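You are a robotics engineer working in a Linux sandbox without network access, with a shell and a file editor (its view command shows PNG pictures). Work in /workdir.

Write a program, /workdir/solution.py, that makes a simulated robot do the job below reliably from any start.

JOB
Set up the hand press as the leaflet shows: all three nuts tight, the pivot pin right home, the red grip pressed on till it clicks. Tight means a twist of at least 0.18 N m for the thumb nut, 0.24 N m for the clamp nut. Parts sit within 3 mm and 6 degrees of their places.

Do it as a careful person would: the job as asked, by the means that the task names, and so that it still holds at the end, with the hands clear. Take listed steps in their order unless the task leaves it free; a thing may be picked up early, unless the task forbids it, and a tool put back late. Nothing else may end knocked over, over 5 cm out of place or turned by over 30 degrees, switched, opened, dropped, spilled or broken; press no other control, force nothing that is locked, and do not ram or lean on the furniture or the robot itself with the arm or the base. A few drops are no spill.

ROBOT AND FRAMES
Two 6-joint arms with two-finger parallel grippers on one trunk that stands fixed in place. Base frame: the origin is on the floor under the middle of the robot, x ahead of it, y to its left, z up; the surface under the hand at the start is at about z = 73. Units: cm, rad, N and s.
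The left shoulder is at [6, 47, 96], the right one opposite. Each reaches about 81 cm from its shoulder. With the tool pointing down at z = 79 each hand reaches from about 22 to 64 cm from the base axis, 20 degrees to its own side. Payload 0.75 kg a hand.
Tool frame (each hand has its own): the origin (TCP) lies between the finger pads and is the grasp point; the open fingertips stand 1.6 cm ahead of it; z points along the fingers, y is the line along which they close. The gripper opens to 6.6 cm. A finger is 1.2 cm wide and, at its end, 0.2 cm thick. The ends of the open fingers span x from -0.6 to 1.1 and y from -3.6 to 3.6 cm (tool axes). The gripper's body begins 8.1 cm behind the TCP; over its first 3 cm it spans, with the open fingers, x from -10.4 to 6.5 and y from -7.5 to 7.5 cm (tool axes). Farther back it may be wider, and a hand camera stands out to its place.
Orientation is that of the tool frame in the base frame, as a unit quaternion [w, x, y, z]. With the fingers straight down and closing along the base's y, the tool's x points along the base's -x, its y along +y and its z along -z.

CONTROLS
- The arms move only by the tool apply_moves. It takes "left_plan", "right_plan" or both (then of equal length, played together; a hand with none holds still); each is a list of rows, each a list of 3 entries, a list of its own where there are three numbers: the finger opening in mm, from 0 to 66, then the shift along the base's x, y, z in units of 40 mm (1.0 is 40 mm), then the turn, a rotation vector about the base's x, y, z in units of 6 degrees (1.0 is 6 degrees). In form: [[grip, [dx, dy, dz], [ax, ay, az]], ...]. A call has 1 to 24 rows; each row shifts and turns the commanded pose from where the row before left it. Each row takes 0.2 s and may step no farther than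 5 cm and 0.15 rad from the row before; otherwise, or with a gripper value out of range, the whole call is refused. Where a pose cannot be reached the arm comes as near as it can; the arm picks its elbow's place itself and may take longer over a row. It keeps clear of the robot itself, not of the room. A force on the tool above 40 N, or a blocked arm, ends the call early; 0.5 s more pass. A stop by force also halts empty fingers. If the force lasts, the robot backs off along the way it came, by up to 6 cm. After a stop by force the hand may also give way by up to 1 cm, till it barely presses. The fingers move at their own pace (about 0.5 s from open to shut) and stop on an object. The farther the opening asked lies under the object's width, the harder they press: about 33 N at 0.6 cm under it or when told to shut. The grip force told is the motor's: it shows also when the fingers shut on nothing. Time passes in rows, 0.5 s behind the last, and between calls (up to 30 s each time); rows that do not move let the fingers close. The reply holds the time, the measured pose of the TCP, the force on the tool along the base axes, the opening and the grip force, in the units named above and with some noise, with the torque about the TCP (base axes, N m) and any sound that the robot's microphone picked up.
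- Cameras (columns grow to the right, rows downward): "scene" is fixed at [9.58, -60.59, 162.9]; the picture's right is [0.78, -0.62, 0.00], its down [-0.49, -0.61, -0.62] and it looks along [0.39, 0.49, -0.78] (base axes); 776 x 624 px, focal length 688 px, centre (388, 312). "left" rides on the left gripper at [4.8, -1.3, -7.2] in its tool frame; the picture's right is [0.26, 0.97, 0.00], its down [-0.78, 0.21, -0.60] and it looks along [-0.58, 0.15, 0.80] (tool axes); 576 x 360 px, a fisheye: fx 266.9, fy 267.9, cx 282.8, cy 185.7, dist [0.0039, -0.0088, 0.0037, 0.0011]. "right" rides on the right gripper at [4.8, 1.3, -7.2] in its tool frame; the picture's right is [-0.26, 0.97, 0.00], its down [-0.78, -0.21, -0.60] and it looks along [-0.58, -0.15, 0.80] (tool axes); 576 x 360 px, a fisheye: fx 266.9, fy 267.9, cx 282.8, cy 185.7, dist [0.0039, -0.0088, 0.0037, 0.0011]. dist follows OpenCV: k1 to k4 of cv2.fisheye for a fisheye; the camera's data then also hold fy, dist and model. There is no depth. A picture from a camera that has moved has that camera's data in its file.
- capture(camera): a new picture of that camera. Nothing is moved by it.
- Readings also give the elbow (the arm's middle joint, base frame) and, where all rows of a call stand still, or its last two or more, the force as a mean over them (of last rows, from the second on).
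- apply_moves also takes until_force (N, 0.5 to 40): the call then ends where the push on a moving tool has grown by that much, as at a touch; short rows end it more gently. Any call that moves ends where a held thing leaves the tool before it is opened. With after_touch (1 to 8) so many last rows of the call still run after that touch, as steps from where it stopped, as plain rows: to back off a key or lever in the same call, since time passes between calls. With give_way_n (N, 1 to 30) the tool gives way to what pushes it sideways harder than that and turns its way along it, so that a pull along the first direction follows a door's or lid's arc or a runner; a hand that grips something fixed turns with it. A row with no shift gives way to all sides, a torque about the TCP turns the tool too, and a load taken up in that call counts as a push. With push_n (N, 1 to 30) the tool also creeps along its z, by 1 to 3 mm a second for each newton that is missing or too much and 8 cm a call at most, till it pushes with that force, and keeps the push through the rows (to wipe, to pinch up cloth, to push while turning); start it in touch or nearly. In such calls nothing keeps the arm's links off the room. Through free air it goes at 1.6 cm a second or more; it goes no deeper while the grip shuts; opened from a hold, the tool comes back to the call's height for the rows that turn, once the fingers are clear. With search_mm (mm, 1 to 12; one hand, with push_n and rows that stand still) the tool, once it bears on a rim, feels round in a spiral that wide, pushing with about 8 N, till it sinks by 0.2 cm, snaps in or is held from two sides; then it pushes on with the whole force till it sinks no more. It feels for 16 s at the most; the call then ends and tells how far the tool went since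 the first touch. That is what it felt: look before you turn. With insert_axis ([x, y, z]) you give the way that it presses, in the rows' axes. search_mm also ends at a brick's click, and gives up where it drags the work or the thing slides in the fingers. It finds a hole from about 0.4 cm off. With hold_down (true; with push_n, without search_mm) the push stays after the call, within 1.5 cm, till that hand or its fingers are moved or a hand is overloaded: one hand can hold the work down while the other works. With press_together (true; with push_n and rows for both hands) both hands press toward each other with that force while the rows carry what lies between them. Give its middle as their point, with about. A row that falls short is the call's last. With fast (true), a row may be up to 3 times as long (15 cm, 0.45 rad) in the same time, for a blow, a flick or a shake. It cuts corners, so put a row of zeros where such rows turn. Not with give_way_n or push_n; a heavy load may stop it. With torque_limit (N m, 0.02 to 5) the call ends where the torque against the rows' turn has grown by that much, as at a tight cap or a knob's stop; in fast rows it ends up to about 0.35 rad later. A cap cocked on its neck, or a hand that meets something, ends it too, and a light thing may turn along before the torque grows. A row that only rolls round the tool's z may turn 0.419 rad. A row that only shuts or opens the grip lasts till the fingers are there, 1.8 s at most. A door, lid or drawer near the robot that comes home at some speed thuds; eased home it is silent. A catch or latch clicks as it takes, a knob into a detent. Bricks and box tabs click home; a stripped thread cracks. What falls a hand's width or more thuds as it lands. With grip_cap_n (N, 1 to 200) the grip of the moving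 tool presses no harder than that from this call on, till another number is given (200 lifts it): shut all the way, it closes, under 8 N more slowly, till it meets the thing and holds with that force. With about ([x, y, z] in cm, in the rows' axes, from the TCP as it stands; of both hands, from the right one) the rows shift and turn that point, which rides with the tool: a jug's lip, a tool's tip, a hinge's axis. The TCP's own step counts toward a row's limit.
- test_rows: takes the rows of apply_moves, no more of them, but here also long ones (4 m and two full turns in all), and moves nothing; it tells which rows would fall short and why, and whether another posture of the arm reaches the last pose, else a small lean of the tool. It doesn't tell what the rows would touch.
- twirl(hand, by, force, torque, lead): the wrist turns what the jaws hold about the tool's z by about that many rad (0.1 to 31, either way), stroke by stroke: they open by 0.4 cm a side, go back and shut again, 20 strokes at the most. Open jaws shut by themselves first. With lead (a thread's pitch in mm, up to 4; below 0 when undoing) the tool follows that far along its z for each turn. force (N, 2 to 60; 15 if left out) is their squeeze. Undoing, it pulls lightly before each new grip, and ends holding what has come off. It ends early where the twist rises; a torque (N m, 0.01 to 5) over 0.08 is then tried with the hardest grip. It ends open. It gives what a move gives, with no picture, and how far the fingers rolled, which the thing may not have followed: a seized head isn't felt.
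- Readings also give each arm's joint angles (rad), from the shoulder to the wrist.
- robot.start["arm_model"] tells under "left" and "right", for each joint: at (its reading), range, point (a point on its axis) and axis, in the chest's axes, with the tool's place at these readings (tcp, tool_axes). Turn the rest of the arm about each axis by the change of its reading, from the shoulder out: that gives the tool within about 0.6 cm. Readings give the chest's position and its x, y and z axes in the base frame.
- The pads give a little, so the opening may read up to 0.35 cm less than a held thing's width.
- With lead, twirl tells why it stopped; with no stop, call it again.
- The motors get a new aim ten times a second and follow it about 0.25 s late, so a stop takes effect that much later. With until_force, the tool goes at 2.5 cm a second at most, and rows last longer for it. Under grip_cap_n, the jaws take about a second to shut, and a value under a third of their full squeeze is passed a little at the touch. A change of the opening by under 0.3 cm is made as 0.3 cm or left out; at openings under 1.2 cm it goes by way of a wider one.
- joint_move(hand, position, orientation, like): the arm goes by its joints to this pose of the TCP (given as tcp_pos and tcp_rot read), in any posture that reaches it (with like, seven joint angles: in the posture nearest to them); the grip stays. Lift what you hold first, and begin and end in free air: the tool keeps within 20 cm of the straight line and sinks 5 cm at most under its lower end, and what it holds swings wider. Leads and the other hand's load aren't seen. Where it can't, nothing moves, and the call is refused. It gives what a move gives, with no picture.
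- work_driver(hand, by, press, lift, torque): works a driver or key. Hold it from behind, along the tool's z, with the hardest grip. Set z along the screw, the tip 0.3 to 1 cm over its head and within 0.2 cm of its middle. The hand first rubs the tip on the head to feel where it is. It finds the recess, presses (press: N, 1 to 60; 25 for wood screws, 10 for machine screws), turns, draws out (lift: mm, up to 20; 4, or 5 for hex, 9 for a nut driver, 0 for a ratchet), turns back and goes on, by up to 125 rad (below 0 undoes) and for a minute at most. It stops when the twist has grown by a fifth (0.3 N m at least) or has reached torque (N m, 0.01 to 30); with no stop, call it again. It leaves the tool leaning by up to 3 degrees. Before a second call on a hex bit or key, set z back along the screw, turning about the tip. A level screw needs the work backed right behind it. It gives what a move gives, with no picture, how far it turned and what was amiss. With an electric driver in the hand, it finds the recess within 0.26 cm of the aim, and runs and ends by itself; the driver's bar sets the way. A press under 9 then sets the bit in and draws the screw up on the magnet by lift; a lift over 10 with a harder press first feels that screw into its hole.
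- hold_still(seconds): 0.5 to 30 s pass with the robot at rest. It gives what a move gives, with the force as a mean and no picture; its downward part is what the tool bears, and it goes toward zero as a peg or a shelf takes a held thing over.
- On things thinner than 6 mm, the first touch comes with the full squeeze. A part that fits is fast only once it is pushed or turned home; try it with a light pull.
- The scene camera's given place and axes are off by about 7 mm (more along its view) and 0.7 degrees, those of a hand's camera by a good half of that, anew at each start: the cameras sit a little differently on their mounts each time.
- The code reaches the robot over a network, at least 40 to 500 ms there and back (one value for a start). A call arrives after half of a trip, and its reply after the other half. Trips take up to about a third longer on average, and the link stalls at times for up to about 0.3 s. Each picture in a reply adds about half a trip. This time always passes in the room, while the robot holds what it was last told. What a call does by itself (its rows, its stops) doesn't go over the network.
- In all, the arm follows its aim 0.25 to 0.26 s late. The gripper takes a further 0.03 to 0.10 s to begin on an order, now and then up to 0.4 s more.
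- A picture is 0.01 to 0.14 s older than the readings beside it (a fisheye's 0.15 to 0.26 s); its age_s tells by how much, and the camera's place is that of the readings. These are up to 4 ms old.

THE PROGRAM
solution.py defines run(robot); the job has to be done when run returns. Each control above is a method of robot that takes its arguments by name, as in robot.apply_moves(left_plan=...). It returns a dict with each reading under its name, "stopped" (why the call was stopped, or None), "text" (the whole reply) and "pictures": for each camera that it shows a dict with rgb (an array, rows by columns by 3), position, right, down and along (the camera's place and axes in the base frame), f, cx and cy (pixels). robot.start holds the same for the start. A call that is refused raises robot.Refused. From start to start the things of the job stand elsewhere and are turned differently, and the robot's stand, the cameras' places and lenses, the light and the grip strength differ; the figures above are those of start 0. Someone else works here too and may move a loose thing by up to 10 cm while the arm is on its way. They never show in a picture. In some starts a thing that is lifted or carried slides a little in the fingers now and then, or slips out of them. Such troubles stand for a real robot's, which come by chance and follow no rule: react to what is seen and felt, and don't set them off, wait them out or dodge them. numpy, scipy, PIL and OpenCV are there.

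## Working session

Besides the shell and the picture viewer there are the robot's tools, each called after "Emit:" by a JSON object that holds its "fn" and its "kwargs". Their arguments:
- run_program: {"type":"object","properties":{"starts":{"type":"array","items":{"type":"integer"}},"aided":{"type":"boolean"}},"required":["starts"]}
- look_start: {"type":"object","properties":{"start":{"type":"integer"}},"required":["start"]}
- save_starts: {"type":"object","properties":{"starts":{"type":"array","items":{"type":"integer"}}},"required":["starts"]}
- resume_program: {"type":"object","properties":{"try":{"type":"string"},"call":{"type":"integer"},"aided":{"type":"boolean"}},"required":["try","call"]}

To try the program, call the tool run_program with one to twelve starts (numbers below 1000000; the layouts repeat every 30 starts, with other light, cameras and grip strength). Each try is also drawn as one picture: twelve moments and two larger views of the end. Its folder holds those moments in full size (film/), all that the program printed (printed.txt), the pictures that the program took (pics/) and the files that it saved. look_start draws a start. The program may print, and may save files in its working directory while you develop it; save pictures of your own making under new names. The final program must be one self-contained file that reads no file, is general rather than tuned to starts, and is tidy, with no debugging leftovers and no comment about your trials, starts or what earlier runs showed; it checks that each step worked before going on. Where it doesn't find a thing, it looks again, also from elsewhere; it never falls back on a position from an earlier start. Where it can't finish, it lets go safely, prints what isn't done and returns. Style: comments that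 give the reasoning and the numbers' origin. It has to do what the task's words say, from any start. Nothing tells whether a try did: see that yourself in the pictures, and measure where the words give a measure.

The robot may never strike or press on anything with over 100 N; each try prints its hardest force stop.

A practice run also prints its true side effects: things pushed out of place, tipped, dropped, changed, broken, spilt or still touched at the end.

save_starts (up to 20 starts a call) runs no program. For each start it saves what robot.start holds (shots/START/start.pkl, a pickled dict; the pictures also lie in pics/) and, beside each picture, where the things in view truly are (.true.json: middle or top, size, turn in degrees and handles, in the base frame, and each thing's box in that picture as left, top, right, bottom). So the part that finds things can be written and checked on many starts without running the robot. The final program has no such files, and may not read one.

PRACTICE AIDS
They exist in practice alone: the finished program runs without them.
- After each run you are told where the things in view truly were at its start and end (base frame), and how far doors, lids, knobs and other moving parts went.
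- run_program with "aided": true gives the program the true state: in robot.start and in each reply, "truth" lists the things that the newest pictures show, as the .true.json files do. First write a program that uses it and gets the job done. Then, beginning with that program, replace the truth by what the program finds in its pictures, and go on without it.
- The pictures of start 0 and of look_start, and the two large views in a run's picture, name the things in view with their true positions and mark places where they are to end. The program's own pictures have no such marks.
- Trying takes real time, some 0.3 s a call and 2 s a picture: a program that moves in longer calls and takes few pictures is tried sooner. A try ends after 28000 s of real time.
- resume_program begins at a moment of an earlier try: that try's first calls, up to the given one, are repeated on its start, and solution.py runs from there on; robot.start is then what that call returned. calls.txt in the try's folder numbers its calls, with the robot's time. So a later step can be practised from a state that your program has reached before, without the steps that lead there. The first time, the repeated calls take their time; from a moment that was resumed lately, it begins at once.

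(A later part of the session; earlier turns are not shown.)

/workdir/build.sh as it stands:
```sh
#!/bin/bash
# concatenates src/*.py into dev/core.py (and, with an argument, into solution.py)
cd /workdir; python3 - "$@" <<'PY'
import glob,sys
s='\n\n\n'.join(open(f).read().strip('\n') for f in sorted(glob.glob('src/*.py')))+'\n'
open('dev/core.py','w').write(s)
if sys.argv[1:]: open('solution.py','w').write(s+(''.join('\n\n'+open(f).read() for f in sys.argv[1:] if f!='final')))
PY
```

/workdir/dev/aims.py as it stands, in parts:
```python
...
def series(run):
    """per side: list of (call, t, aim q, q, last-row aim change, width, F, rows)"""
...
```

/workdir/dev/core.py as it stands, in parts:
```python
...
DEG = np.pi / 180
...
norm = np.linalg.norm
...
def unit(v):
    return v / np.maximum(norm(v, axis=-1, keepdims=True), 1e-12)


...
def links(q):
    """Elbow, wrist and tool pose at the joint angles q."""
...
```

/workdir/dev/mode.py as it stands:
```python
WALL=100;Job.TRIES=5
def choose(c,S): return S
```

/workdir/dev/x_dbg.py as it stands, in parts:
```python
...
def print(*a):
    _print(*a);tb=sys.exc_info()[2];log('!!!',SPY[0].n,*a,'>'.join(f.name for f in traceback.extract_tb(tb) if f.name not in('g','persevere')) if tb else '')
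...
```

Emit:
{"fn": "run_program", "kwargs": {"starts": [120,121,122,123,126,128,129,132,133,135,142,145], "aided": true}}

```text
start 120: the program ran to its end; ended at 2907 s after 1730 calls; force stops 0; side effects: none; picture: runs/043_start120/film.png
truly, at the start (base frame, cm): lower die middle [46.7, -17.2, 75.1], turned 100.0 degrees; guide fence middle [31.4, -1.8, 74.5], turned 38.0 degrees; square spacer middle [54.0, 5.8, 76.6], turned -37.0 degrees; press head middle [53.7, 15.6, 78.2], turned 112.0 degrees; thick washer middle [34.5, 8.5, 74.9], turned -90.0 degrees; return spring middle [62.1, -39.2, 75.0], turned 162.0 degrees; press ram middle [61.8, -30.6, 78.5], turned -141.0 degrees; press lever middle [53.3, -31.8, 77.6], turned -85.0 degrees; pivot pin middle [34.5, -36.1, 75.5], turned -44.0 degrees; thumb nut middle [40.9, 11.2, 74.5], turned 126.0 degrees; thumb nut middle [41.6, -25.5, 74.5], turned 13.0 degrees; clamp nut middle [30.5, 27.4, 74.9], turned -167.0 degrees; lever grip middle [47.8, -27.4, 77.1], turned 4.0 degrees; press work board middle [45.5, -7.5, 75.4], turned -90.0 degrees; press base middle [50.5, -7.5, 82.5], turned -90.0 degrees; leaflet middle [77.8, -33.0, 86.3], turned -91.0 degrees
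truly, at the end (base frame, cm): lower die middle [45.6, -7.4, 76.0], turned -139.0 degrees; guide fence middle [49.2, -7.5, 76.5], turned 90.0 degrees; square spacer middle [56.1, -7.5, 78.6], turned -90.0 degrees; press head middle [50.7, -7.4, 85.7], turned -91.0 degrees; thick washer middle [56.0, -7.5, 90.0], turned -107.0 degrees; return spring middle [45.6, -7.3, 85.3], turned 155.0 degrees; press ram middle [45.6, -7.3, 83.0], turned -134.0 degrees; press lever middle [47.1, -7.2, 91.3], turned -92.0 degrees; pivot pin middle [50.3, -7.8, 88.5], turned 7.0 degrees; thumb nut middle [49.1, -2.4, 77.7], turned 64.0 degrees; thumb nut middle [49.1, -12.4, 77.7], turned -31.0 degrees; clamp nut middle [56.0, -7.4, 91.2], turned -152.0 degrees; lever grip middle [43.7, -7.1, 94.3], turned 49.0 degrees; leaflet middle [77.8, -33.0, 86.3], turned -91.0 degrees
The press is set up.

start 121: the program ran to its end; ended at 1940 s after 1083 calls; force stops 6, the hardest at 40 N; side effects: press head is still touched; picture: runs/043_start121/film.png
truly, at the start (base frame, cm): lower die middle [29.2, -8.3, 75.1], turned 48.0 degrees; guide fence middle [26.9, 15.0, 73.6], turned 85.0 degrees; square spacer middle [54.6, 13.6, 76.6], turned -11.0 degrees; press head middle [66.3, 16.7, 77.8], turned 34.0 degrees; thick washer middle [34.5, 18.5, 74.9], turned -90.0 degrees; return spring middle [51.4, -27.9, 75.0], turned -166.0 degrees; press ram middle [61.9, -29.4, 78.5], turned 24.0 degrees; press lever middle [53.3, -21.8, 77.6], turned -85.0 degrees; pivot pin middle [34.5, -26.1, 75.5], turned -37.0 degrees; thumb nut middle [38.7, 12.5, 74.5], turned -20.0 degrees; thumb nut middle [49.3, -8.2, 74.5], turned -3.0 degrees; clamp nut middle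 [34.4, 36.8, 74.9], turned -48.0 degrees; lever grip middle [38.3, -15.2, 77.1], turned 178.0 degrees; press work board middle [45.5, 2.5, 75.4], turned -90.0 degrees; press base middle [50.5, 2.5, 82.5], turned -90.0 degrees
truly, at the end (base frame, cm): lower die middle [44.5, 2.0, 76.0], turned 84.0 degrees; guide fence middle [48.0, 1.7, 76.5], turned -96.0 degrees; square spacer middle [54.9, 1.1, 78.6], turned -6.0 degrees; press head middle [63.2, 9.7, 89.4], turned -58.0 degrees; thick washer middle [34.5, 18.5, 74.9], turned -90.0 degrees; return spring middle [51.4, -27.9, 75.0], turned -166.0 degrees; press ram middle [61.9, -29.4, 78.5], turned 24.0 degrees; press lever middle [53.3, -21.8, 77.6], turned -85.0 degrees; pivot pin middle [34.5, -26.1, 75.5], turned -36.0 degrees; thumb nut middle [47.5, -3.2, 77.7], turned -70.0 degrees; thumb nut middle [48.5, 6.7, 77.7], turned -68.0 degrees; clamp nut middle [34.4, 36.8, 74.9], turned -48.0 degrees; lever grip middle [38.3, -15.2, 77.1], turned 178.0 degrees; press base middle [49.4, 1.6, 82.5], turned -95.0 degrees; press work board middle [45.5, 2.5, 75.4], turned -90.0 degrees; leaflet middle [77.1, -25.5, 86.3], turned -92.0 degrees
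Setback: no free way for the arm.
Setback: no free way for the arm.
Setback: no free way for the arm.
Setback: no free way for the arm.
Setback: no free way for the arm.
Not done: fit the head; fit the washer; fit the clamp nut; fit the spring; fit the ram; fit the lever; fit the pivot pin; fit the red grip.
Setback: no free way for the arm.
Setback: no free way for the arm.
Setback: no free way for the arm.
Setback: no free way for the arm.
Setback: no free way for the arm.

start 122: the program ran to its end; ended at 3582 s after 1729 calls; force stops 0; side effects: none; picture: runs/043_start122/film.png
truly, at the start (base frame, cm): lower die middle [42.0, -48.9, 74.2], turned 176.0 degrees; guide fence middle [31.4, -4.1, 74.5], turned 97.0 degrees; square spacer middle [49.3, 10.8, 76.6], turned -13.0 degrees; press head middle [50.4, 25.5, 78.2], turned -157.0 degrees; thick washer middle [29.5, 8.5, 74.9], turned -90.0 degrees; return spring middle [52.6, -17.5, 75.0], turned 82.0 degrees; press ram middle [56.7, -24.3, 78.5], turned -79.0 degrees; press lever middle [48.3, -31.8, 77.6], turned -85.0 degrees; pivot pin middle [29.5, -36.1, 75.5], turned -44.0 degrees; thumb nut middle [44.0, 4.1, 74.5], turned 33.0 degrees; thumb nut middle [42.7, -19.7, 74.5], turned -106.0 degrees; clamp nut middle [34.0, 16.8, 74.9], turned -31.0 degrees; lever grip middle [36.4, -27.0, 77.1], turned -139.0 degrees; press base middle [45.5, -7.5, 82.5], turned -90.0 degrees; press work board middle [40.5, -7.5, 75.4], turned -90.0 degrees
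truly, at the end (base frame, cm): lower die middle [40.7, -7.2, 76.0], turned -19.0 degrees; guide fence middle [44.3, -7.2, 76.5], turned 90.0 degrees; square spacer middle [51.2, -7.2, 78.6], turned -90.0 degrees; press head middle [45.8, -7.2, 85.7], turned -90.0 degrees; thick washer middle [51.2, -7.3, 90.0], turned -102.0 degrees; return spring middle [40.6, -7.2, 85.3], turned 112.0 degrees; press ram middle [40.6, -7.2, 83.0], turned -83.0 degrees; press lever middle [42.2, -7.1, 91.3], turned -92.0 degrees; pivot pin middle [45.4, -7.7, 88.5], turned 6.0 degrees; thumb nut middle [44.2, -12.2, 77.7], turned -19.0 degrees; thumb nut middle [44.2, -2.2, 77.7], turned -138.0 degrees; clamp nut middle [51.1, -7.3, 91.2], turned -5.0 degrees; lever grip middle [38.8, -7.0, 94.3], turned -116.0 degrees; leaflet middle [73.6, -35.8, 86.3], turned -82.0 degrees
Setback: the fence isn't between the fingers.
Setback: the head slipped out.
Setback: the spring sits askew in the fingers.
The press is set up.

start 123: the program ran to its end; ended at 1967 s after 1088 calls; force stops 6, the hardest at 40 N; side effects: press head is still touched; picture: runs/043_start123/film.png
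truly, at the start (base frame, cm): lower die middle [42.2, -37.2, 75.1], turned 31.0 degrees; guide fence middle [38.0, -1.5, 74.5], turned 64.0 degrees; square spacer middle [66.2, 18.6, 76.6], turned -161.0 degrees; press head middle [60.3, 27.9, 78.2], turned -76.0 degrees; thick washer middle [39.5, 13.5, 74.9], turned -90.0 degrees; return spring middle [59.5, -13.7, 75.0], turned -15.0 degrees; press ram middle [56.0, -34.3, 78.5], turned 47.0 degrees; press lever middle [58.3, -26.8, 77.6], turned -85.0 degrees; pivot pin middle [39.5, -31.1, 75.5], turned -44.0 degrees; thumb nut middle [51.7, 11.3, 74.5], turned 126.0 degrees; thumb nut middle [42.9, -13.5, 74.5], turned -45.0 degrees; clamp nut middle [37.5, 28.5, 74.9], turned -36.0 degrees; lever grip middle [45.5, -22.4, 77.1], turned 144.0 degrees; press work board middle [50.5, -2.5, 75.4], turned -90.0 degrees; press base middle [55.5, -2.5, 82.5], turned -90.0 degrees
truly, at the end (base frame, cm): lower die middle [50.6, -2.5, 76.0], turned -175.0 degrees; guide fence middle [54.2, -2.5, 76.5], turned 90.0 degrees; square spacer middle [61.1, -2.4, 78.6], turned 91.0 degrees; press head middle [53.1, -1.3, 95.1], turned -92.0 degrees; thick washer middle [39.5, 13.5, 74.9], turned -90.0 degrees; return spring middle [59.5, -13.7, 75.0], turned -15.0 degrees; press ram middle [56.0, -34.3, 78.5], turned 47.0 degrees; press lever middle [58.3, -26.8, 77.6], turned -85.0 degrees; pivot pin middle [39.5, -31.1, 75.5], turned -36.0 degrees; thumb nut middle [54.1, 2.5, 77.7], turned 133.0 degrees; thumb nut middle [54.2, -7.5, 77.7], turned -50.0 degrees; clamp nut middle [37.5, 28.5, 74.9], turned -36.0 degrees; lever grip middle [45.5, -22.4, 77.1], turned 144.0 degrees; press base middle [55.6, -2.4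, 82.5], turned -89.0 degrees; press work board middle [50.5, -2.5, 75.4], turned -90.0 degrees; leaflet middle [84.2, -27.7, 86.3], turned -100.0 degrees
Setback: no free way for the arm.
Setback: no free way for the arm.
Setback: no free way for the arm.
Setback: no free way for the arm.
Setback: no free way for the arm.
Not done: fit the head; fit the washer; fit the clamp nut; fit the spring; fit the ram; fit the lever; fit the pivot pin; fit the red grip.
Setback: no free way for the arm.
Setback: no free way for the arm.
Setback: no free way for the arm.
Setback: no free way for the arm.
Setback: no free way for the arm.

start 126: the program ran to its end; ended at 2709 s after 1354 calls; force stops 6, the hardest at 40 N; side effects: press head is still touched; picture: runs/043_start126/film.png
truly, at the start (base frame, cm): lower die middle [35.2, -33.5, 75.1], turned -170.0 degrees; guide fence middle [36.6, 3.8, 74.5], turned 78.0 degrees; square spacer middle [68.7, 12.9, 76.3], turned -133.0 degrees; press head middle [56.9, 26.3, 78.2], turned -108.0 degrees; thick washer middle [39.5, 13.5, 74.9], turned -90.0 degrees; return spring middle [64.7, -21.2, 75.0], turned 96.0 degrees; press ram middle [56.2, -13.4, 78.5], turned 54.0 degrees; press lever middle [58.3, -26.8, 77.6], turned -85.0 degrees; pivot pin middle [39.5, -31.1, 75.5], turned -37.0 degrees; thumb nut middle [54.0, 14.7, 74.5], turned 128.0 degrees; thumb nut middle [48.5, -13.2, 74.5], turned 106.0 degrees; clamp nut middle [39.7, 19.7, 74.9], turned -178.0 degrees; lever grip middle [47.8, -30.1, 77.1], turned -44.0 degrees; press work board middle [50.5, -2.5, 75.4], turned -90.0 degrees; press base middle [55.5, -2.5, 82.5], turned -90.0 degrees
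truly, at the end (base frame, cm): lower die middle [50.7, -2.3, 76.0], turned 4.0 degrees; guide fence middle [54.3, -2.3, 76.5], turned 90.0 degrees; square spacer middle [61.1, -2.3, 78.6], turned -180.0 degrees; press head middle [55.6, -2.8, 100.2], turned -93.0 degrees; thick washer middle [39.5, 13.6, 74.9], turned -90.0 degrees; return spring middle [64.7, -21.1, 75.0], turned 96.0 degrees; press ram middle [56.2, -13.3, 78.5], turned 54.0 degrees; press lever middle [58.4, -26.7, 77.6], turned -85.0 degrees; pivot pin middle [39.5, -31.1, 75.5], turned -36.0 degrees; thumb nut middle [54.3, 2.7, 77.7], turned 84.0 degrees; thumb nut middle [54.2, -7.3, 77.7], turned 59.0 degrees; clamp nut middle [39.7, 19.8, 74.9], turned -178.0 degrees; lever grip middle [47.8, -30.0, 77.1], turned -44.0 degrees; press base middle [55.6, -2.3, 82.5], turned -90.0 degrees; press work board middle [50.5, -2.4, 75.4], turned -90.0 degrees; leaflet middle [79.9, -31.8, 86.3], turned -93.0 degrees
Setback: the ram is not to be seen.
Setback: the fence slipped out.
Setback: the spacer doesn't come up.
Setback: the spacer isn't between the fingers.
Setback: the spacer doesn't come up.
Setback: the head sticks on its way home.
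Setback: no free way for the arm.
Setback: no free way for the arm.
Setback: no free way for the arm.
Setback: no free way for the arm.
Not done: fit the head; fit the washer; fit the clamp nut; fit the spring; fit the ram; fit the lever; fit the pivot pin; fit the red grip.
Setback: no free way for the arm.
Setback: no free way for the arm.
Setback: no free way for the arm.
Setback: no free way for the arm.
Setback: no free way for the arm.

start 128: the program ran to its end; ended at 3305 s after 1949 calls; force stops 0; side effects: none; picture: runs/043_start128/film.png
truly, at the start (base frame, cm): lower die middle [39.2, 3.9, 75.1], turned 52.0 degrees; guide fence middle [32.4, -2.3, 74.5], turned 101.0 degrees; square spacer middle [64.9, -4.1, 75.7], turned -161.0 degrees; press head middle [51.4, 27.4, 78.2], turned -170.0 degrees; thick washer middle [34.5, 8.5, 74.9], turned -90.0 degrees; return spring middle [64.4, 6.4, 74.1], turned 178.0 degrees; press ram middle [63.9, -40.3, 77.6], turned -88.0 degrees; press lever middle [53.3, -31.8, 77.6], turned -85.0 degrees; pivot pin middle [34.5, -36.1, 75.5], turned -44.0 degrees; thumb nut middle [43.3, 15.7, 74.5], turned -92.0 degrees; thumb nut middle [37.5, -16.9, 74.5], turned -126.0 degrees; clamp nut middle [35.7, 29.0, 74.9], turned -64.0 degrees; lever grip middle [44.6, -27.5, 77.1], turned 105.0 degrees; press work board middle [45.5, -7.5, 75.4], turned -90.0 degrees; press base middle [50.5, -7.5, 82.5], turned -90.0 degrees
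truly, at the end (base frame, cm): lower die middle [45.2, -8.0, 76.0], turned 2.0 degrees; guide fence middle [48.8, -8.4, 76.5], turned 82.0 degrees; square spacer middle [55.6, -9.3, 78.6], turned 171.0 degrees; press head middle [50.3, -8.6, 85.7], turned -98.0 degrees; thick washer middle [55.6, -9.4, 90.0], turned -107.0 degrees; return spring middle [45.3, -7.8, 85.3], turned 160.0 degrees; press ram middle [45.3, -7.9, 83.0], turned -70.0 degrees; press lever middle [46.8, -8.1, 91.3], turned -99.0 degrees; pivot pin middle [49.9, -9.0, 88.5], turned 3.0 degrees; thumb nut middle [49.4, -3.5, 77.7], turned 154.0 degrees; thumb nut middle [48.1, -13.4, 77.7], turned 121.0 degrees; clamp nut middle [55.6, -9.3, 91.2], turned 29.0 degrees; lever grip middle [43.4, -7.5, 94.3], turned 120.0 degrees; tape measure middle [47.3, 70.8, 74.0], turned 130.0 degrees
Setback: the spacer isn't between the fingers.
Setback: the left thumb nut isn't between the fingers.
Setback: the fingers don't get round the right thumb nut.
Setback: the spring isn't right home.
The press is set up.

start 129: the program ran to its end; ended at 3181 s after 1668 calls; force stops 0; side effects: none; picture: runs/043_start129/film.png
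truly, at the start (base frame, cm): lower die middle [29.4, -11.9, 75.1], turned -144.0 degrees; guide fence middle [33.2, 8.6, 74.5], turned -78.0 degrees; square spacer middle [62.1, 4.0, 76.6], turned 9.0 degrees; press head middle [61.7, 25.3, 78.2], turned 140.0 degrees; thick washer middle [34.5, 18.5, 74.9], turned -90.0 degrees; return spring middle [60.9, -9.1, 75.0], turned 174.0 degrees; press ram middle [58.2, -17.5, 78.5], turned 21.0 degrees; press lever middle [53.3, -21.8, 77.6], turned -85.0 degrees; pivot pin middle [34.5, -26.1, 75.5], turned -44.0 degrees; thumb nut middle [42.0, 21.1, 74.5], turned 33.0 degrees; thumb nut middle [42.7, -9.3, 74.5], turned -166.0 degrees; clamp nut middle [39.8, 35.2, 74.9], turned 104.0 degrees; lever grip middle [50.2, -17.7, 77.1], turned 165.0 degrees; press work board middle [45.5, 2.5, 75.4], turned -90.0 degrees; press base middle [50.5, 2.5, 82.5], turned -90.0 degrees
truly, at the end (base frame, cm): lower die middle [46.0, 3.3, 76.0], turned -101.0 degrees; guide fence middle [49.6, 3.0, 76.5], turned -93.0 degrees; square spacer middle [56.4, 2.8, 78.6], turned -4.0 degrees; press head middle [51.1, 3.1, 85.7], turned -94.0 degrees; thick washer middle [56.5, 2.7, 90.0], turned 71.0 degrees; return spring middle [46.0, 3.6, 85.3], turned -159.0 degrees; press ram middle [46.1, 3.6, 83.0], turned 28.0 degrees; press lever middle [47.5, 3.4, 91.3], turned -95.0 degrees; pivot pin middle [50.7, 2.7, 88.5], turned 2.0 degrees; thumb nut middle [49.8, 8.1, 77.7], turned -51.0 degrees; thumb nut middle [49.3, -1.9, 77.7], turned 166.0 degrees; clamp nut middle [56.4, 2.8, 91.2], turned -159.0 degrees; lever grip middle [44.1, 3.8, 94.3], turned -127.0 degrees
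The press is set up.

start 132: the program ran to its end; ended at 3316 s after 1994 calls; force stops 0; side effects: none; picture: runs/043_start132/film.png
truly, at the start (base frame, cm): lower die middle [34.2, 15.0, 75.1], turned -3.0 degrees; guide fence middle [35.7, -5.6, 74.5], turned -125.0 degrees; square spacer middle [58.0, -10.9, 76.6], turned -96.0 degrees; press head middle [64.6, 26.3, 78.2], turned -63.0 degrees; thick washer middle [39.5, 18.5, 74.9], turned -90.0 degrees; return spring middle [66.7, -15.2, 75.0], turned 176.0 degrees; press ram middle [60.7, -26.8, 78.5], turned -131.0 degrees; press lever middle [58.3, -21.8, 77.6], turned -85.0 degrees; pivot pin middle [39.5, -26.1, 75.5], turned -44.0 degrees; thumb nut middle [41.6, 23.0, 74.5], turned 140.0 degrees; thumb nut middle [52.9, -7.3, 74.5], turned 91.0 degrees; clamp nut middle [35.0, 26.3, 74.9], turned 59.0 degrees; lever grip middle [54.3, -16.3, 77.1], turned 39.0 degrees; press base middle [55.5, 2.5, 82.5], turned -90.0 degrees; press work board middle [50.5, 2.5, 75.4], turned -90.0 degrees
truly, at the end (base frame, cm): lower die middle [50.8, 2.9, 76.0], turned -13.0 degrees; guide fence middle [54.3, 2.9, 76.5], turned -91.0 degrees; square spacer middle [61.3, 2.6, 78.6], turned -92.0 degrees; press head middle [56.0, 2.8, 85.7], turned -92.0 degrees; thick washer middle [61.3, 2.7, 90.0], turned -164.0 degrees; return spring middle [50.9, 3.1, 85.3], turned -164.0 degrees; press ram middle [50.9, 3.0, 83.0], turned -76.0 degrees; press lever middle [52.4, 3.0, 91.3], turned -92.0 degrees; pivot pin middle [55.6, 2.4, 88.5], turned -2.0 degrees; thumb nut middle [54.5, 7.8, 77.7], turned 158.0 degrees; thumb nut middle [54.3, -2.2, 77.7], turned 51.0 degrees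; clamp nut middle [61.3, 2.7, 91.2], turned 32.0 degrees; lever grip middle [49.0, 3.1, 94.3], turned 88.0 degrees
Setback: the right thumb nut isn't between the fingers.
The press is set up.

start 133: the program ran to its end; ended at 4522 s after 2091 calls; force stops 0; side effects: none; picture: runs/043_start133/film.png
truly, at the start (base frame, cm): lower die middle [35.1, 10.1, 75.1], turned 108.0 degrees; guide fence middle [30.5, -1.9, 74.5], turned -68.0 degrees; square spacer middle [67.2, 14.0, 74.6], turned -8.0 degrees; press head middle [54.8, 24.2, 78.2], turned -101.0 degrees; thick washer middle [34.5, 18.5, 74.9], turned -90.0 degrees; return spring middle [59.7, -12.1, 75.0], turned -176.0 degrees; press ram middle [66.7, -33.9, 74.9], turned 72.0 degrees; press lever middle [53.3, -21.8, 77.6], turned -85.0 degrees; pivot pin middle [34.5, -26.1, 75.5], turned -38.0 degrees; thumb nut middle [50.4, 16.9, 74.5], turned -53.0 degrees; thumb nut middle [46.9, -12.5, 74.5], turned 86.0 degrees; clamp nut middle [33.8, 35.8, 74.9], turned -70.0 degrees; lever grip middle [41.8, -18.6, 77.1], turned -97.0 degrees; press work board middle [45.5, 2.5, 75.4], turned -90.0 degrees; press base middle [50.5, 2.5, 82.5], turned -90.0 degrees; leaflet middle [78.6, -21.5, 86.3], turned -83.0 degrees
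truly, at the end (base frame, cm): lower die middle [44.8, 2.1, 76.0], turned 141.0 degrees; guide fence middle [48.4, 2.1, 76.5], turned -92.0 degrees; square spacer middle [55.2, 1.8, 78.6], turned 178.0 degrees; press head middle [49.9, 2.2, 85.7], turned -94.0 degrees; thick washer middle [55.3, 1.9, 90.0], turned 72.0 degrees; return spring middle [44.9, 2.5, 85.3], turned -176.0 degrees; press ram middle [66.7, -34.2, 74.0], turned 92.0 degrees; press lever middle [53.2, -21.8, 77.6], turned -85.0 degrees; pivot pin middle [34.3, -26.1, 75.5], turned -36.0 degrees; thumb nut middle [48.2, -2.9, 77.7], turned -150.0 degrees; thumb nut middle [48.5, 7.1, 77.7], turned 128.0 degrees; clamp nut middle [55.3, 1.8, 91.2], turned 40.0 degrees; lever grip middle [41.6, -18.6, 77.1], turned -97.0 degrees; press base middle [49.8, 2.0, 82.5], turned -92.0 degrees; press work board middle [45.4, 2.5, 75.4], turned -90.0 degrees; leaflet middle [79.3, -21.4, 86.3], turned -82.0 degrees
Setback: the ram is no longer where it was.
Setback: the ram is not to be seen.
Setback: the ram is not to be seen.
Setback: the ram is not to be seen.
Setback: the ram is no longer where it was.
Not done: fit the ram; fit the lever; fit the pivot pin; fit the red grip.

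start 135: the program ran to its end; ended at 2817 s after 1554 calls; force stops 0; side effects: none; picture: runs/043_start135/film.png
truly, at the start (base frame, cm): lower die middle [37.2, -31.9, 75.1], turned 88.0 degrees; guide fence middle [29.8, -4.9, 74.5], turned -52.0 degrees; square spacer middle [56.9, 22.1, 76.6], turned 138.0 degrees; press head middle [46.0, 25.0, 78.2], turned 167.0 degrees; thick washer middle [29.5, 18.5, 74.9], turned -90.0 degrees; return spring middle [59.2, 1.0, 74.0], turned 90.0 degrees; press ram middle [59.0, -15.2, 77.6], turned -106.0 degrees; press lever middle [48.3, -21.8, 77.6], turned -85.0 degrees; pivot pin middle [29.5, -26.1, 75.5], turned -38.0 degrees; thumb nut middle [33.6, 7.2, 74.5], turned -66.0 degrees; thumb nut middle [43.7, -16.5, 74.5], turned 32.0 degrees; clamp nut middle [27.5, 29.7, 74.9], turned 125.0 degrees; lever grip middle [33.8, -20.4, 77.1], turned -133.0 degrees; press base middle [45.5, 2.5, 82.5], turned -90.0 degrees; press work board middle [40.5, 2.5, 75.4], turned -90.0 degrees
truly, at the end (base frame, cm): lower die middle [41.0, 3.2, 76.0], turned -103.0 degrees; guide fence middle [44.5, 3.0, 76.5], turned -92.0 degrees; square spacer middle [51.4, 2.8, 78.6], turned 88.0 degrees; press head middle [46.1, 3.0, 85.7], turned -93.0 degrees; thick washer middle [51.5, 2.7, 90.0], turned -134.0 degrees; return spring middle [41.0, 3.3, 85.3], turned 9.0 degrees; press ram middle [41.0, 3.3, 83.0], turned -108.0 degrees; press lever middle [42.5, 3.2, 91.3], turned -94.0 degrees; pivot pin middle [45.6, 2.5, 88.5], turned -2.0 degrees; thumb nut middle [44.7, 8.0, 77.7], turned -95.0 degrees; thumb nut middle [44.3, -2.0, 77.7], turned 96.0 degrees; clamp nut middle [51.4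, 2.8, 91.2], turned -124.0 degrees; lever grip middle [39.1, 3.5, 94.3], turned -159.0 degrees; leaflet middle [73.5, -23.7, 86.3], turned -86.0 degrees
Setback: the pivot pin sits askew in the fingers.
The press is set up.

start 142: the program ran to its end; ended at 4143 s after 2258 calls; force stops 0; side effects: none; picture: runs/043_start142/film.png
truly, at the start (base frame, cm): lower die middle [31.7, 5.6, 74.3], turned 90.0 degrees; guide fence middle [36.6, -11.3, 74.5], turned 53.0 degrees; square spacer middle [58.2, 9.9, 76.6], turned -78.0 degrees; press head middle [61.6, 22.7, 78.2], turned -54.0 degrees; thick washer middle [39.5, 13.5, 74.9], turned -90.0 degrees; return spring middle [59.7, -39.3, 75.0], turned 170.0 degrees; press ram middle [67.0, -26.0, 78.5], turned -72.0 degrees; press lever middle [58.3, -26.8, 77.6], turned -85.0 degrees; pivot pin middle [39.5, -31.1, 75.5], turned -39.0 degrees; thumb nut middle [50.0, 14.4, 74.5], turned 143.0 degrees; thumb nut middle [45.0, -15.4, 74.5], turned 113.0 degrees; clamp nut middle [38.7, 28.0, 74.9], turned 44.0 degrees; lever grip middle [50.8, -21.6, 77.1], turned 87.0 degrees; press work board middle [50.5, -2.5, 75.4], turned -90.0 degrees; press base middle [55.5, -2.5, 82.5], turned -90.0 degrees
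truly, at the end (base frame, cm): lower die middle [50.6, -2.5, 76.0], turned 171.0 degrees; guide fence middle [54.2, -2.6, 76.5], turned 89.0 degrees; square spacer middle [61.1, -2.7, 78.6], turned 179.0 degrees; press head middle [55.7, -2.6, 85.7], turned -91.0 degrees; thick washer middle [61.1, -2.6, 90.0], turned -95.0 degrees; return spring middle [50.6, -2.5, 85.3], turned 139.0 degrees; press ram middle [50.6, -2.4, 83.0], turned -43.0 degrees; press lever middle [52.1, -2.4, 91.3], turned -93.0 degrees; pivot pin middle [55.3, -3.0, 88.5], turned -12.0 degrees; thumb nut middle [54.2, 2.5, 77.7], turned 65.0 degrees; thumb nut middle [54.1, -7.5, 77.7], turned 69.0 degrees; clamp nut middle [61.0, -2.7, 91.2], turned -89.0 degrees; lever grip middle [48.7, -2.2, 94.3], turned 84.0 degrees
Setback: the die is no longer where it was.
Setback: the die is not to be seen.
Setback: the left thumb nut is no longer where it was.
The press is set up.

start 145: the program ran to its end; ended at 3179 s after 1819 calls; force stops 1, the hardest at 40 N; side effects: none; picture: runs/043_start145/film.png
truly, at the start (base frame, cm): lower die middle [28.1, -25.2, 74.2], turned 75.0 degrees; guide fence middle [31.2, 5.5, 74.5], turned -53.0 degrees; square spacer middle [65.3, 21.1, 75.7], turned 68.0 degrees; press head middle [56.7, 26.7, 78.2], turned 12.0 degrees; thick washer middle [34.5, 18.5, 74.9], turned -90.0 degrees; return spring middle [62.2, 1.3, 75.0], turned -164.0 degrees; press ram middle [53.8, -17.1, 78.5], turned -97.0 degrees; press lever middle [53.3, -21.8, 77.6], turned -85.0 degrees; pivot pin middle [34.5, -26.1, 75.5], turned -42.0 degrees; thumb nut middle [50.4, 17.6, 74.5], turned 99.0 degrees; thumb nut middle [44.7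, -9.9, 74.5], turned -87.0 degrees; clamp nut middle [39.7, 20.4, 74.9], turned -37.0 degrees; lever grip middle [41.3, -21.8, 77.1], turned -80.0 degrees; press work board middle [45.5, 2.5, 75.4], turned -90.0 degrees; press base middle [50.5, 2.5, 82.5], turned -90.0 degrees; leaflet middle [74.4, -26.2, 86.3], turned -87.0 degrees
truly, at the end (base frame, cm): lower die middle [45.1, 1.3, 76.0], turned -126.0 degrees; guide fence middle [48.7, 1.2, 76.5], turned 90.0 degrees; square spacer middle [55.5, 1.3, 78.6], turned 90.0 degrees; press head middle [50.2, 1.3, 85.7], turned -90.0 degrees; thick washer middle [55.6, 1.3, 90.0], turned -84.0 degrees; return spring middle [45.1, 1.3, 85.3], turned 179.0 degrees; press ram middle [45.1, 1.4, 83.0], turned -88.0 degrees; press lever middle [46.6, 1.4, 91.3], turned -91.0 degrees; pivot pin middle [49.8, 0.9, 88.5], turned 3.0 degrees; thumb nut middle [48.7, -3.7, 77.7], turned 41.0 degrees; thumb nut middle [48.6, 6.3, 77.7], turned -63.0 degrees; clamp nut middle [55.6, 1.3, 91.2], turned -92.0 degrees; lever grip middle [43.2, 1.5, 94.3], turned -21.0 degrees; leaflet middle [74.4, -26.2, 86.3], turned -87.0 degrees
The press is set up.
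```

```bash
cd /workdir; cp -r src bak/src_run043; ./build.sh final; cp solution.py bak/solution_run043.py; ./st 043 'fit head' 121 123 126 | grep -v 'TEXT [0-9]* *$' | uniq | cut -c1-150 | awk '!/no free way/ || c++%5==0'
```

```text
## 121  fit head t 1844
1038 plan   left park[-4.0 20.6 .0] 3.6 tilts [57.0 60.0]
!!! 1064 no free way for the arm. fit>fetch>carry_out>set_down>hover>travel
## 123  fit head t 1846
1025 plan   left final 3.6 tilts [72.0 72.0]
1048 meas .59 [1.2 -.2 .6 -1.1 -1.3 2.0]
1058 feed 10 [.4 -.1 -.1 -2.0 -1.0 -4.4] J3 43 F [9.3 -16.8 -3.6]
1060 meas .45 [-.2 -2.7 .5 -3.1 1.0 2.0]
!!! 1067 no free way for the arm. fit>enter>line_up>hover>travel
## 126  fit head t 2558
1283 plan   left final 3.2 tilts [72.0 72.0]
1308 meas .68 [-.7 4.7 -.2 10.0 -.6 -2.1]
1323 feed 15 [-.2 -.1 .6 .1 -.5 .8] J3 49 F [-14.0 9.7 -.1]
1325 meas .62 [-.2 .2 -.1 -.3 0 -.6]
1328 feed 2 [-1.4 -1.1 .5 1.6 -3.3 80.1] J3 50 F [-.8 2.0 5.6]
   TEXT 1329 went [-.04, .12, -2.27] | 
1333 feed 4 [-2.3 -.1 -.4 2.2 -4.7 62.1] J3 48 F [-30.4 23.8 5.5]
   TEXT 1334 went [-.21, -.01, -.52] | 
!!! 1334 the head sticks on its way home. fit>seat
!!! 1338 no free way for the arm. recover>put_aside>set_down>hover>travel
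```

```bash
cd /workdir; for s in 120 122 128 129 132 135 142 145; do echo "# $s"; awk '/^=====/{if(n)print s, n" strokes:", a " || " b; s=$3" "$4; n=0; a="";b=""} /twist/{n++; a=b; $1="";$2=""; b=$0}' runs/043_start$s/log.txt | sed -E 's/ +/ /g;s/\[ /[/g;s/ base \[([^ ]*)[^]]*\]/ y\1/g'; done
```

```text
# 120
left thumb 2 strokes: r [0 17 12 31 40] y-0.1 || r [0 9 -1 19 51] y-0.1
right thumb 2 strokes: r [0 15 18 10 -1 -10 19 30 43] y-0.0 || r [0 22 38] y0.0
left thumb 2 strokes: r [0 6 0 18 42] y-0.1 || r [0 6 3 16 42] y-0.1
clamp nut 2 strokes: r [0 29 42] y-0.2 || r [0 38 54] y-0.2
# 122
left thumb 2 strokes: r [0 17 16 27 39] y0.1 || r [0 13 14 5 34 53] y0.1
right thumb 2 strokes: r [0 24 22 8 7 25 34] y0.5 || r [0 31 26] y0.3
left thumb 2 strokes: r [0 16 13 2 17 49] y0.5 || r [0 21 24 16 2 25 49] y0.4
clamp nut 2 strokes: r [0 26 35 51] y-0.1 || r [0 26 50] y-0.0
# 128
left thumb 2 strokes: r [0 6 12 19 33 36] y-2.7 || r [0 13 15 22 23 10 24 12 20] y-2.8
right thumb 2 strokes: r [0 9 6 15 16 17 16 26 29] y-2.7 || r [0 37 23] y-2.7
left thumb 2 strokes: r [0 18 12 25 34] y-2.6 || r [0 5 14 10 33 43] y-2.6
clamp nut 2 strokes: r [0 39 49] y-7.2 || r [0 64 83] y-7.2
# 129
left thumb 2 strokes: l [0 19 17 6 10 17 21 25 18] y0.1 || l [0 10 23 31] y0.1
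right thumb 2 strokes: r [0 20 29 37] y-0.2 || r [0 3 1 34 33] y-0.1
left thumb 2 strokes: l [0 -12 -7 25 20 23 24 25 6] y-0.0 || l [0 20 13 2 0 23 21 26 8] y0.0
clamp nut 2 strokes: l [0 36 40] y-0.1 || l [0 46 32] y-0.2
# 132
left thumb 2 strokes: l [0 15 13 19 32 29] y0.7 || l [0 11 20 45] y0.7
right thumb 2 strokes: r [0 2 1 23 37] y0.8 || r [0 24 17 2 36 49] y0.7
left thumb 2 strokes: l [0 13 19 48] y0.5 || l [0 15 17 42] y0.5
clamp nut 4 strokes: l [0 8 8 21 32 44] y-0.6 || l [0 40 46] y-0.7
# 135
left thumb 2 strokes: l [0 19 29 38] y-1.9 || l [0 8 9 38 46] y-1.9
right thumb 2 strokes: r [0 31 25] y-2.0 || r [0 7 25 19 36] y-2.1
left thumb 2 strokes: l [0 25 21 11 -3 33 46] y-2.2 || l [0 37 22] y-2.0
clamp nut 2 strokes: l [0 24 23 13 21 43 46] y-1.9 || l [0 51 60] y-2.0
# 142
left thumb 2 strokes: l [0 9 15 14 21 13 32 25] y-0.4 || l [0 37 26] y-0.3
right thumb 2 strokes: r [0 13 17 19 28 24 21 35] y-0.5 || r [0 27 36] y-0.4
left thumb 2 strokes: l [0 -2 -4 10 20 42] y-0.3 || l [0 16 14 2 16 36 38] y-0.1
clamp nut 2 strokes: r [0 35 39] y-0.7 || r [0 37 36] y-0.8
# 145
left thumb 3 strokes: l [0 -1 9 17 17 26 35] y0.7 || l [0 31 27] y0.7
right thumb 2 strokes: r [0 21 26 28] y0.5 || r [0 -2 6 23 25 24 23 36] y0.6
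left thumb 2 strokes: l [0 21 16 10 13 18 38] y0.8 || l [0 26 17 10 12 12 35 27] y0.8
clamp nut 2 strokes: l [0 38 44] y0.8 || l [0 19 45 63] y0.7
```

```bash
cd /workdir; grep -ho 'heard: [a-z, ]*' runs/043_*/log.txt | sort | uniq -c; cat > dev/q.py <<'E'
from aims import *
run,side,a,b=sys.argv[1:5];f=lambda v,k:' '.join('%.*f'%(k,x) for x in v)
for e in series(run)[side]:
    if int(a)<=e['i']<=int(b):
        l=links(e['q']);r=unit(l[2][:3,3]*[1,1,0]);st=norm(np.stack([l[0],l[1],l[2][:3,3]])[:,:2],axis=-1)@[8.2,7.85,8]
        print(e['i'],len(e['aims'])-1,'q',f(e['q']/DEG,1 ),'| lead',f((e['aims'][-1]-e['q'])[:3]/DEG,1),'| F',f([r@e['F'],np.cross(Z,r)@e['F'],e['F'][2]],0),'z %.1f m %.0f'%(l[2][2,3]+22.1,st),e['w'],'!'*e['odd'])
E
./py q.py 043_start121 left 1050 1066; echo; ./py q.py 043_start123 left 1040 1072; echo; ./py q.py 043_start126 left 1320 1341
```

```text
      7 heard: snap
      1 heard: snap 
1050 1 q -16.1 57.5 64.8 -74.6 38.4 -83.7 | lead -0.2 -0.2 -1.0 | F -15 -2 6 z 6.0 m 1188 6.05 
1051 1 q -16.2 57.7 64.4 -74.8 38.2 -83.6 | lead -0.2 -0.3 -0.9 | F -17 -2 5 z 6.1 m 1190 6.05 
1052 1 q -16.1 58.1 64.0 -74.6 38.5 -83.7 | lead -0.2 -0.4 -0.6 | F -16 -3 5 z 5.9 m 1192 6.05 
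1053 1 q -16.1 58.4 63.8 -74.6 38.4 -83.7 | lead -0.2 -0.4 -0.5 | F -15 -2 6 z 5.7 m 1192 6.05 
1054 1 q -16.1 58.7 63.6 -74.6 38.4 -83.8 | lead -0.2 -0.5 -0.4 | F -16 -1 7 z 5.4 m 1193 6.05 
1055 1 q -16.2 58.8 63.5 -75.0 38.2 -83.2 | lead -0.2 -0.4 -0.4 | F -8 -1 5 z 5.4 m 1194 6.05 
1056 1 q -16.2 58.8 63.5 -75.0 38.2 -83.2 | lead -0.2 -0.3 -0.4 | F -7 0 5 z 5.4 m 1194 6.05 
1057 1 q -16.2 58.9 63.6 -75.5 38.1 -82.6 | lead -0.2 -0.2 -0.5 | F -2 -0 4 z 5.4 m 1194 6.05 
1058 1 q -16.2 59.0 63.5 -75.5 38.1 -82.6 | lead -0.1 -0.2 -0.6 | F -5 1 5 z 5.3 m 1194 6.05 
1059 2 q -16.2 59.1 63.6 -76.2 38.1 -82.0 | lead -0.1 -0.3 -0.6 | F -5 -1 5 z 5.2 m 1195 3.58 
1060 7 q -16.4 59.3 59.1 -70.4 39.0 -89.0 | lead -0.2 -1.5 -1.9 | F -18 -3 -1 z 6.9 m 1213 3.58 
1061 19 q -21.7 63.3 22.2 -47.3 53.0 -61.3 | lead -0.2 -5.8 -1.5 | F 19 3 -14 z 22.8 m 1293 3.58 
1062 19 q -25.9 63.3 22.1 -29.2 63.9 -41.1 | lead -10.6 -5.1 -1.3 | F -5 -0 -3 z 17.7 m 1268 3.58 !
1064 1 q -25.8 63.1 22.6 -29.5 63.2 -41.4 | lead -0.1 -3.4 -1.2 | F -1 0 -9 z 17.9 m 1268 3.58 
1065 23 q -25.9 62.5 24.3 -28.6 65.1 -42.3 | lead 0.2 -14.4 -4.2 | F -5 -1 -3 z 17.0 m 1260 3.58 !

1040 1 q -33.9 47.5 100.5 116.7 51.4 -153.1 | lead 0.0 0.4 -1.5 | F -8 1 7 z 5.6 m 995 5.98 
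1041 2 q -33.9 47.5 100.5 116.7 51.4 -153.1 | lead 0.0 0.4 -1.5 | F -11 2 8 z 5.6 m 995 3.59 
1042 3 q -33.8 43.2 101.7 114.7 50.5 -149.8 | lead 0.2 -3.3 -0.8 | F 11 -3 -17 z 8.7 m 987 3.59 
1043 16 q -53.2 38.1 55.4 80.8 56.2 -102.0 | lead -0.0 -3.3 -2.6 | F 2 0 -12 z 37.0 m 1136 3.59 
1044 16 q -58.8 52.3 42.5 71.0 57.5 -88.7 | lead 0.2 -1.6 -2.8 | F -5 0 -8 z 26.9 m 1229 3.59 
1045 7 q -58.8 53.0 44.2 72.8 56.8 -91.1 | lead 0.2 -1.7 -2.7 | F -5 1 -8 z 25.4 m 1231 3.59 
1049 2 q -59.1 55.9 40.1 71.4 59.9 -89.3 | lead 0.1 -0.2 -2.4 | F -21 6 -4 z 24.3 m 1241 3.59 
1050 2 q -59.2 56.7 39.7 71.3 59.7 -90.0 | lead 0.2 -0.4 -1.8 | F -14 4 -3 z 23.6 m 1245 3.59 
1051 2 q -59.2 56.8 40.9 72.3 59.0 -92.0 | lead 0.2 0.1 -2.6 | F 4 -2 -0 z 22.9 m 1245 3.59 
1052 2 q -59.1 57.4 41.3 72.6 58.7 -92.6 | lead 0.3 -0.2 -2.3 | F -11 1 -2 z 22.1 m 1246 3.59 
1053 1 q -59.1 57.4 41.3 72.8 58.6 -93.0 | lead 0.3 -0.2 -2.0 | F -2 -1 -0 z 22.1 m 1247 3.59 
1054 1 q -59.0 57.7 41.8 73.2 58.4 -93.7 | lead 0.3 -0.5 -1.8 | F 4 -2 -2 z 21.6 m 1247 3.59 
1055 1 q -59.0 57.7 41.8 73.3 58.4 -93.8 | lead 0.3 -0.7 -1.5 | F 3 -1 -2 z 21.6 m 1247 3.59 
1056 1 q -59.0 57.9 41.4 73.1 58.3 -93.1 | lead 0.2 -1.1 -0.9 | F 8 -2 -2 z 21.5 m 1248 3.59 
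1057 1 q -59.1 57.9 41.7 73.4 58.3 -93.6 | lead 0.3 -1.3 -0.6 | F 9 -3 -1 z 21.5 m 1248 3.59 
1058 1 q -59.2 57.9 43.0 73.8 58.0 -94.4 | lead 0.4 -1.6 -1.3 | F 19 -5 -4 z 20.7 m 1246 3.59 
1061 5 q -59.3 57.6 40.2 69.9 60.0 -88.4 | lead 0.1 -6.8 -2.7 | F -14 4 -2 z 21.8 m 1245 3.59 !
1062 8 q -59.1 57.0 29.5 64.7 63.5 -78.3 | lead -0.0 -0.9 1.5 | F -27 7 -7 z 28.2 m 1248 3.59 
1067 1 q -59.1 56.9 28.2 64.6 63.7 -77.9 | lead 0.0 -3.2 0.0 | F -13 4 -10 z 29.2 m 1247 3.59 
1068 4 q -59.0 56.3 25.4 62.2 64.9 -74.2 | lead 0.0 -4.5 -1.6 | F 3 -0 -12 z 31.1 m 1242 3.59 
1069 4 q -58.8 55.5 20.5 59.5 66.9 -69.5 | lead 0.1 -4.3 0.5 | F 0 0 -9 z 34.3 m 1231 3.59 
1070 13 q -58.7 55.8 24.8 59.3 66.3 -70.7 | lead 0.1 -12.7 0.4 | F -25 6 -7 z 31.0 m 1237 3.59 !
1072 1 q -58.7 55.9 23.8 59.2 66.4 -70.4 | lead 0.0 -3.6 0.2 | F 15 -4 -4 z 31.6 m 1236 3.59 

1320 1 q -31.1 55.5 49.4 -80.2 57.9 98.6 | lead 0.2 -0.1 -2.2 | F -5 -0 -1 z 20.9 m 1228 3.16 
1321 1 q -31.2 55.5 49.5 -80.3 57.8 98.8 | lead 0.2 0.0 -2.2 | F -9 -2 1 z 20.9 m 1228 3.16 
1322 1 q -31.1 55.7 49.3 -80.2 58.0 98.7 | lead 0.2 -0.0 -1.9 | F -17 -4 0 z 20.9 m 1228 3.16 
1323 1 q -31.1 55.6 49.5 -80.5 57.8 98.9 | lead 0.2 0.1 -2.1 | F -17 -3 -0 z 20.9 m 1228 3.16 
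1327 2 q -31.1 56.0 49.1 -81.1 57.9 99.6 | lead 0.1 0.4 -1.5 | F -6 -0 2 z 20.8 m 1230 3.16 
1328 2 q -31.2 56.1 49.5 -82.3 57.8 101.3 | lead 0.3 1.0 -1.8 | F -2 1 6 z 20.7 m 1230 3.16 
1329 3 q -31.0 58.6 50.0 -85.3 58.8 105.1 | lead 0.0 -1.5 -2.2 | F 2 -0 0 z 18.5 m 1233 3.16 !
1330 2 q -30.9 58.7 49.2 -85.4 59.2 103.9 | lead -0.2 -0.5 -0.7 | F -25 -6 -4 z 18.9 m 1235 3.18 
1331 2 q -30.9 58.8 49.0 -85.8 59.3 104.4 | lead -0.2 0.3 -0.6 | F -12 -1 -0 z 19.0 m 1236 3.18 
1332 2 q -30.8 59.4 48.3 -86.4 59.7 104.8 | lead -0.2 0.5 -1.1 | F -39 -5 2 z 19.0 m 1238 3.18 
1333 2 q -30.8 59.8 48.0 -87.3 59.9 105.6 | lead -0.2 0.9 -0.9 | F -38 -5 6 z 19.0 m 1240 3.18 
1334 3 q -30.8 60.7 49.5 -92.3 61.1 113.4 | lead -0.3 0.0 -2.4 | F -2 1 1 z 18.5 m 1238 3.16 !
1335 7 q -30.9 60.9 44.4 -87.5 61.5 104.4 | lead -0.0 -9.5 1.6 | F -1 -0 0 z 20.4 m 1249 3.18 !
1336 10 q -30.9 61.3 32.0 -81.9 62.6 93.3 | lead -0.1 -1.7 1.1 | F -21 -6 -6 z 26.5 m 1267 3.18 
1338 1 q -30.9 61.1 32.3 -82.1 62.4 93.4 | lead -0.0 -3.4 -1.1 | F 7 2 -7 z 26.6 m 1266 3.18 
1339 3 q -30.9 61.5 28.6 -80.0 63.3 89.7 | lead -0.1 -5.2 -0.8 | F 9 1 -13 z 28.1 m 1267 3.18 
1340 3 q -30.9 61.9 24.5 -78.0 64.0 86.0 | lead 0.1 -1.7 -0.5 | F -24 -6 -5 z 29.7 m 1268 3.18 
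1341 4 q -31.0 62.9 19.0 -75.5 65.1 81.5 | lead -0.1 -2.2 1.0 | F -17 -4 -4 z 31.4 m 1268 3.18 
```

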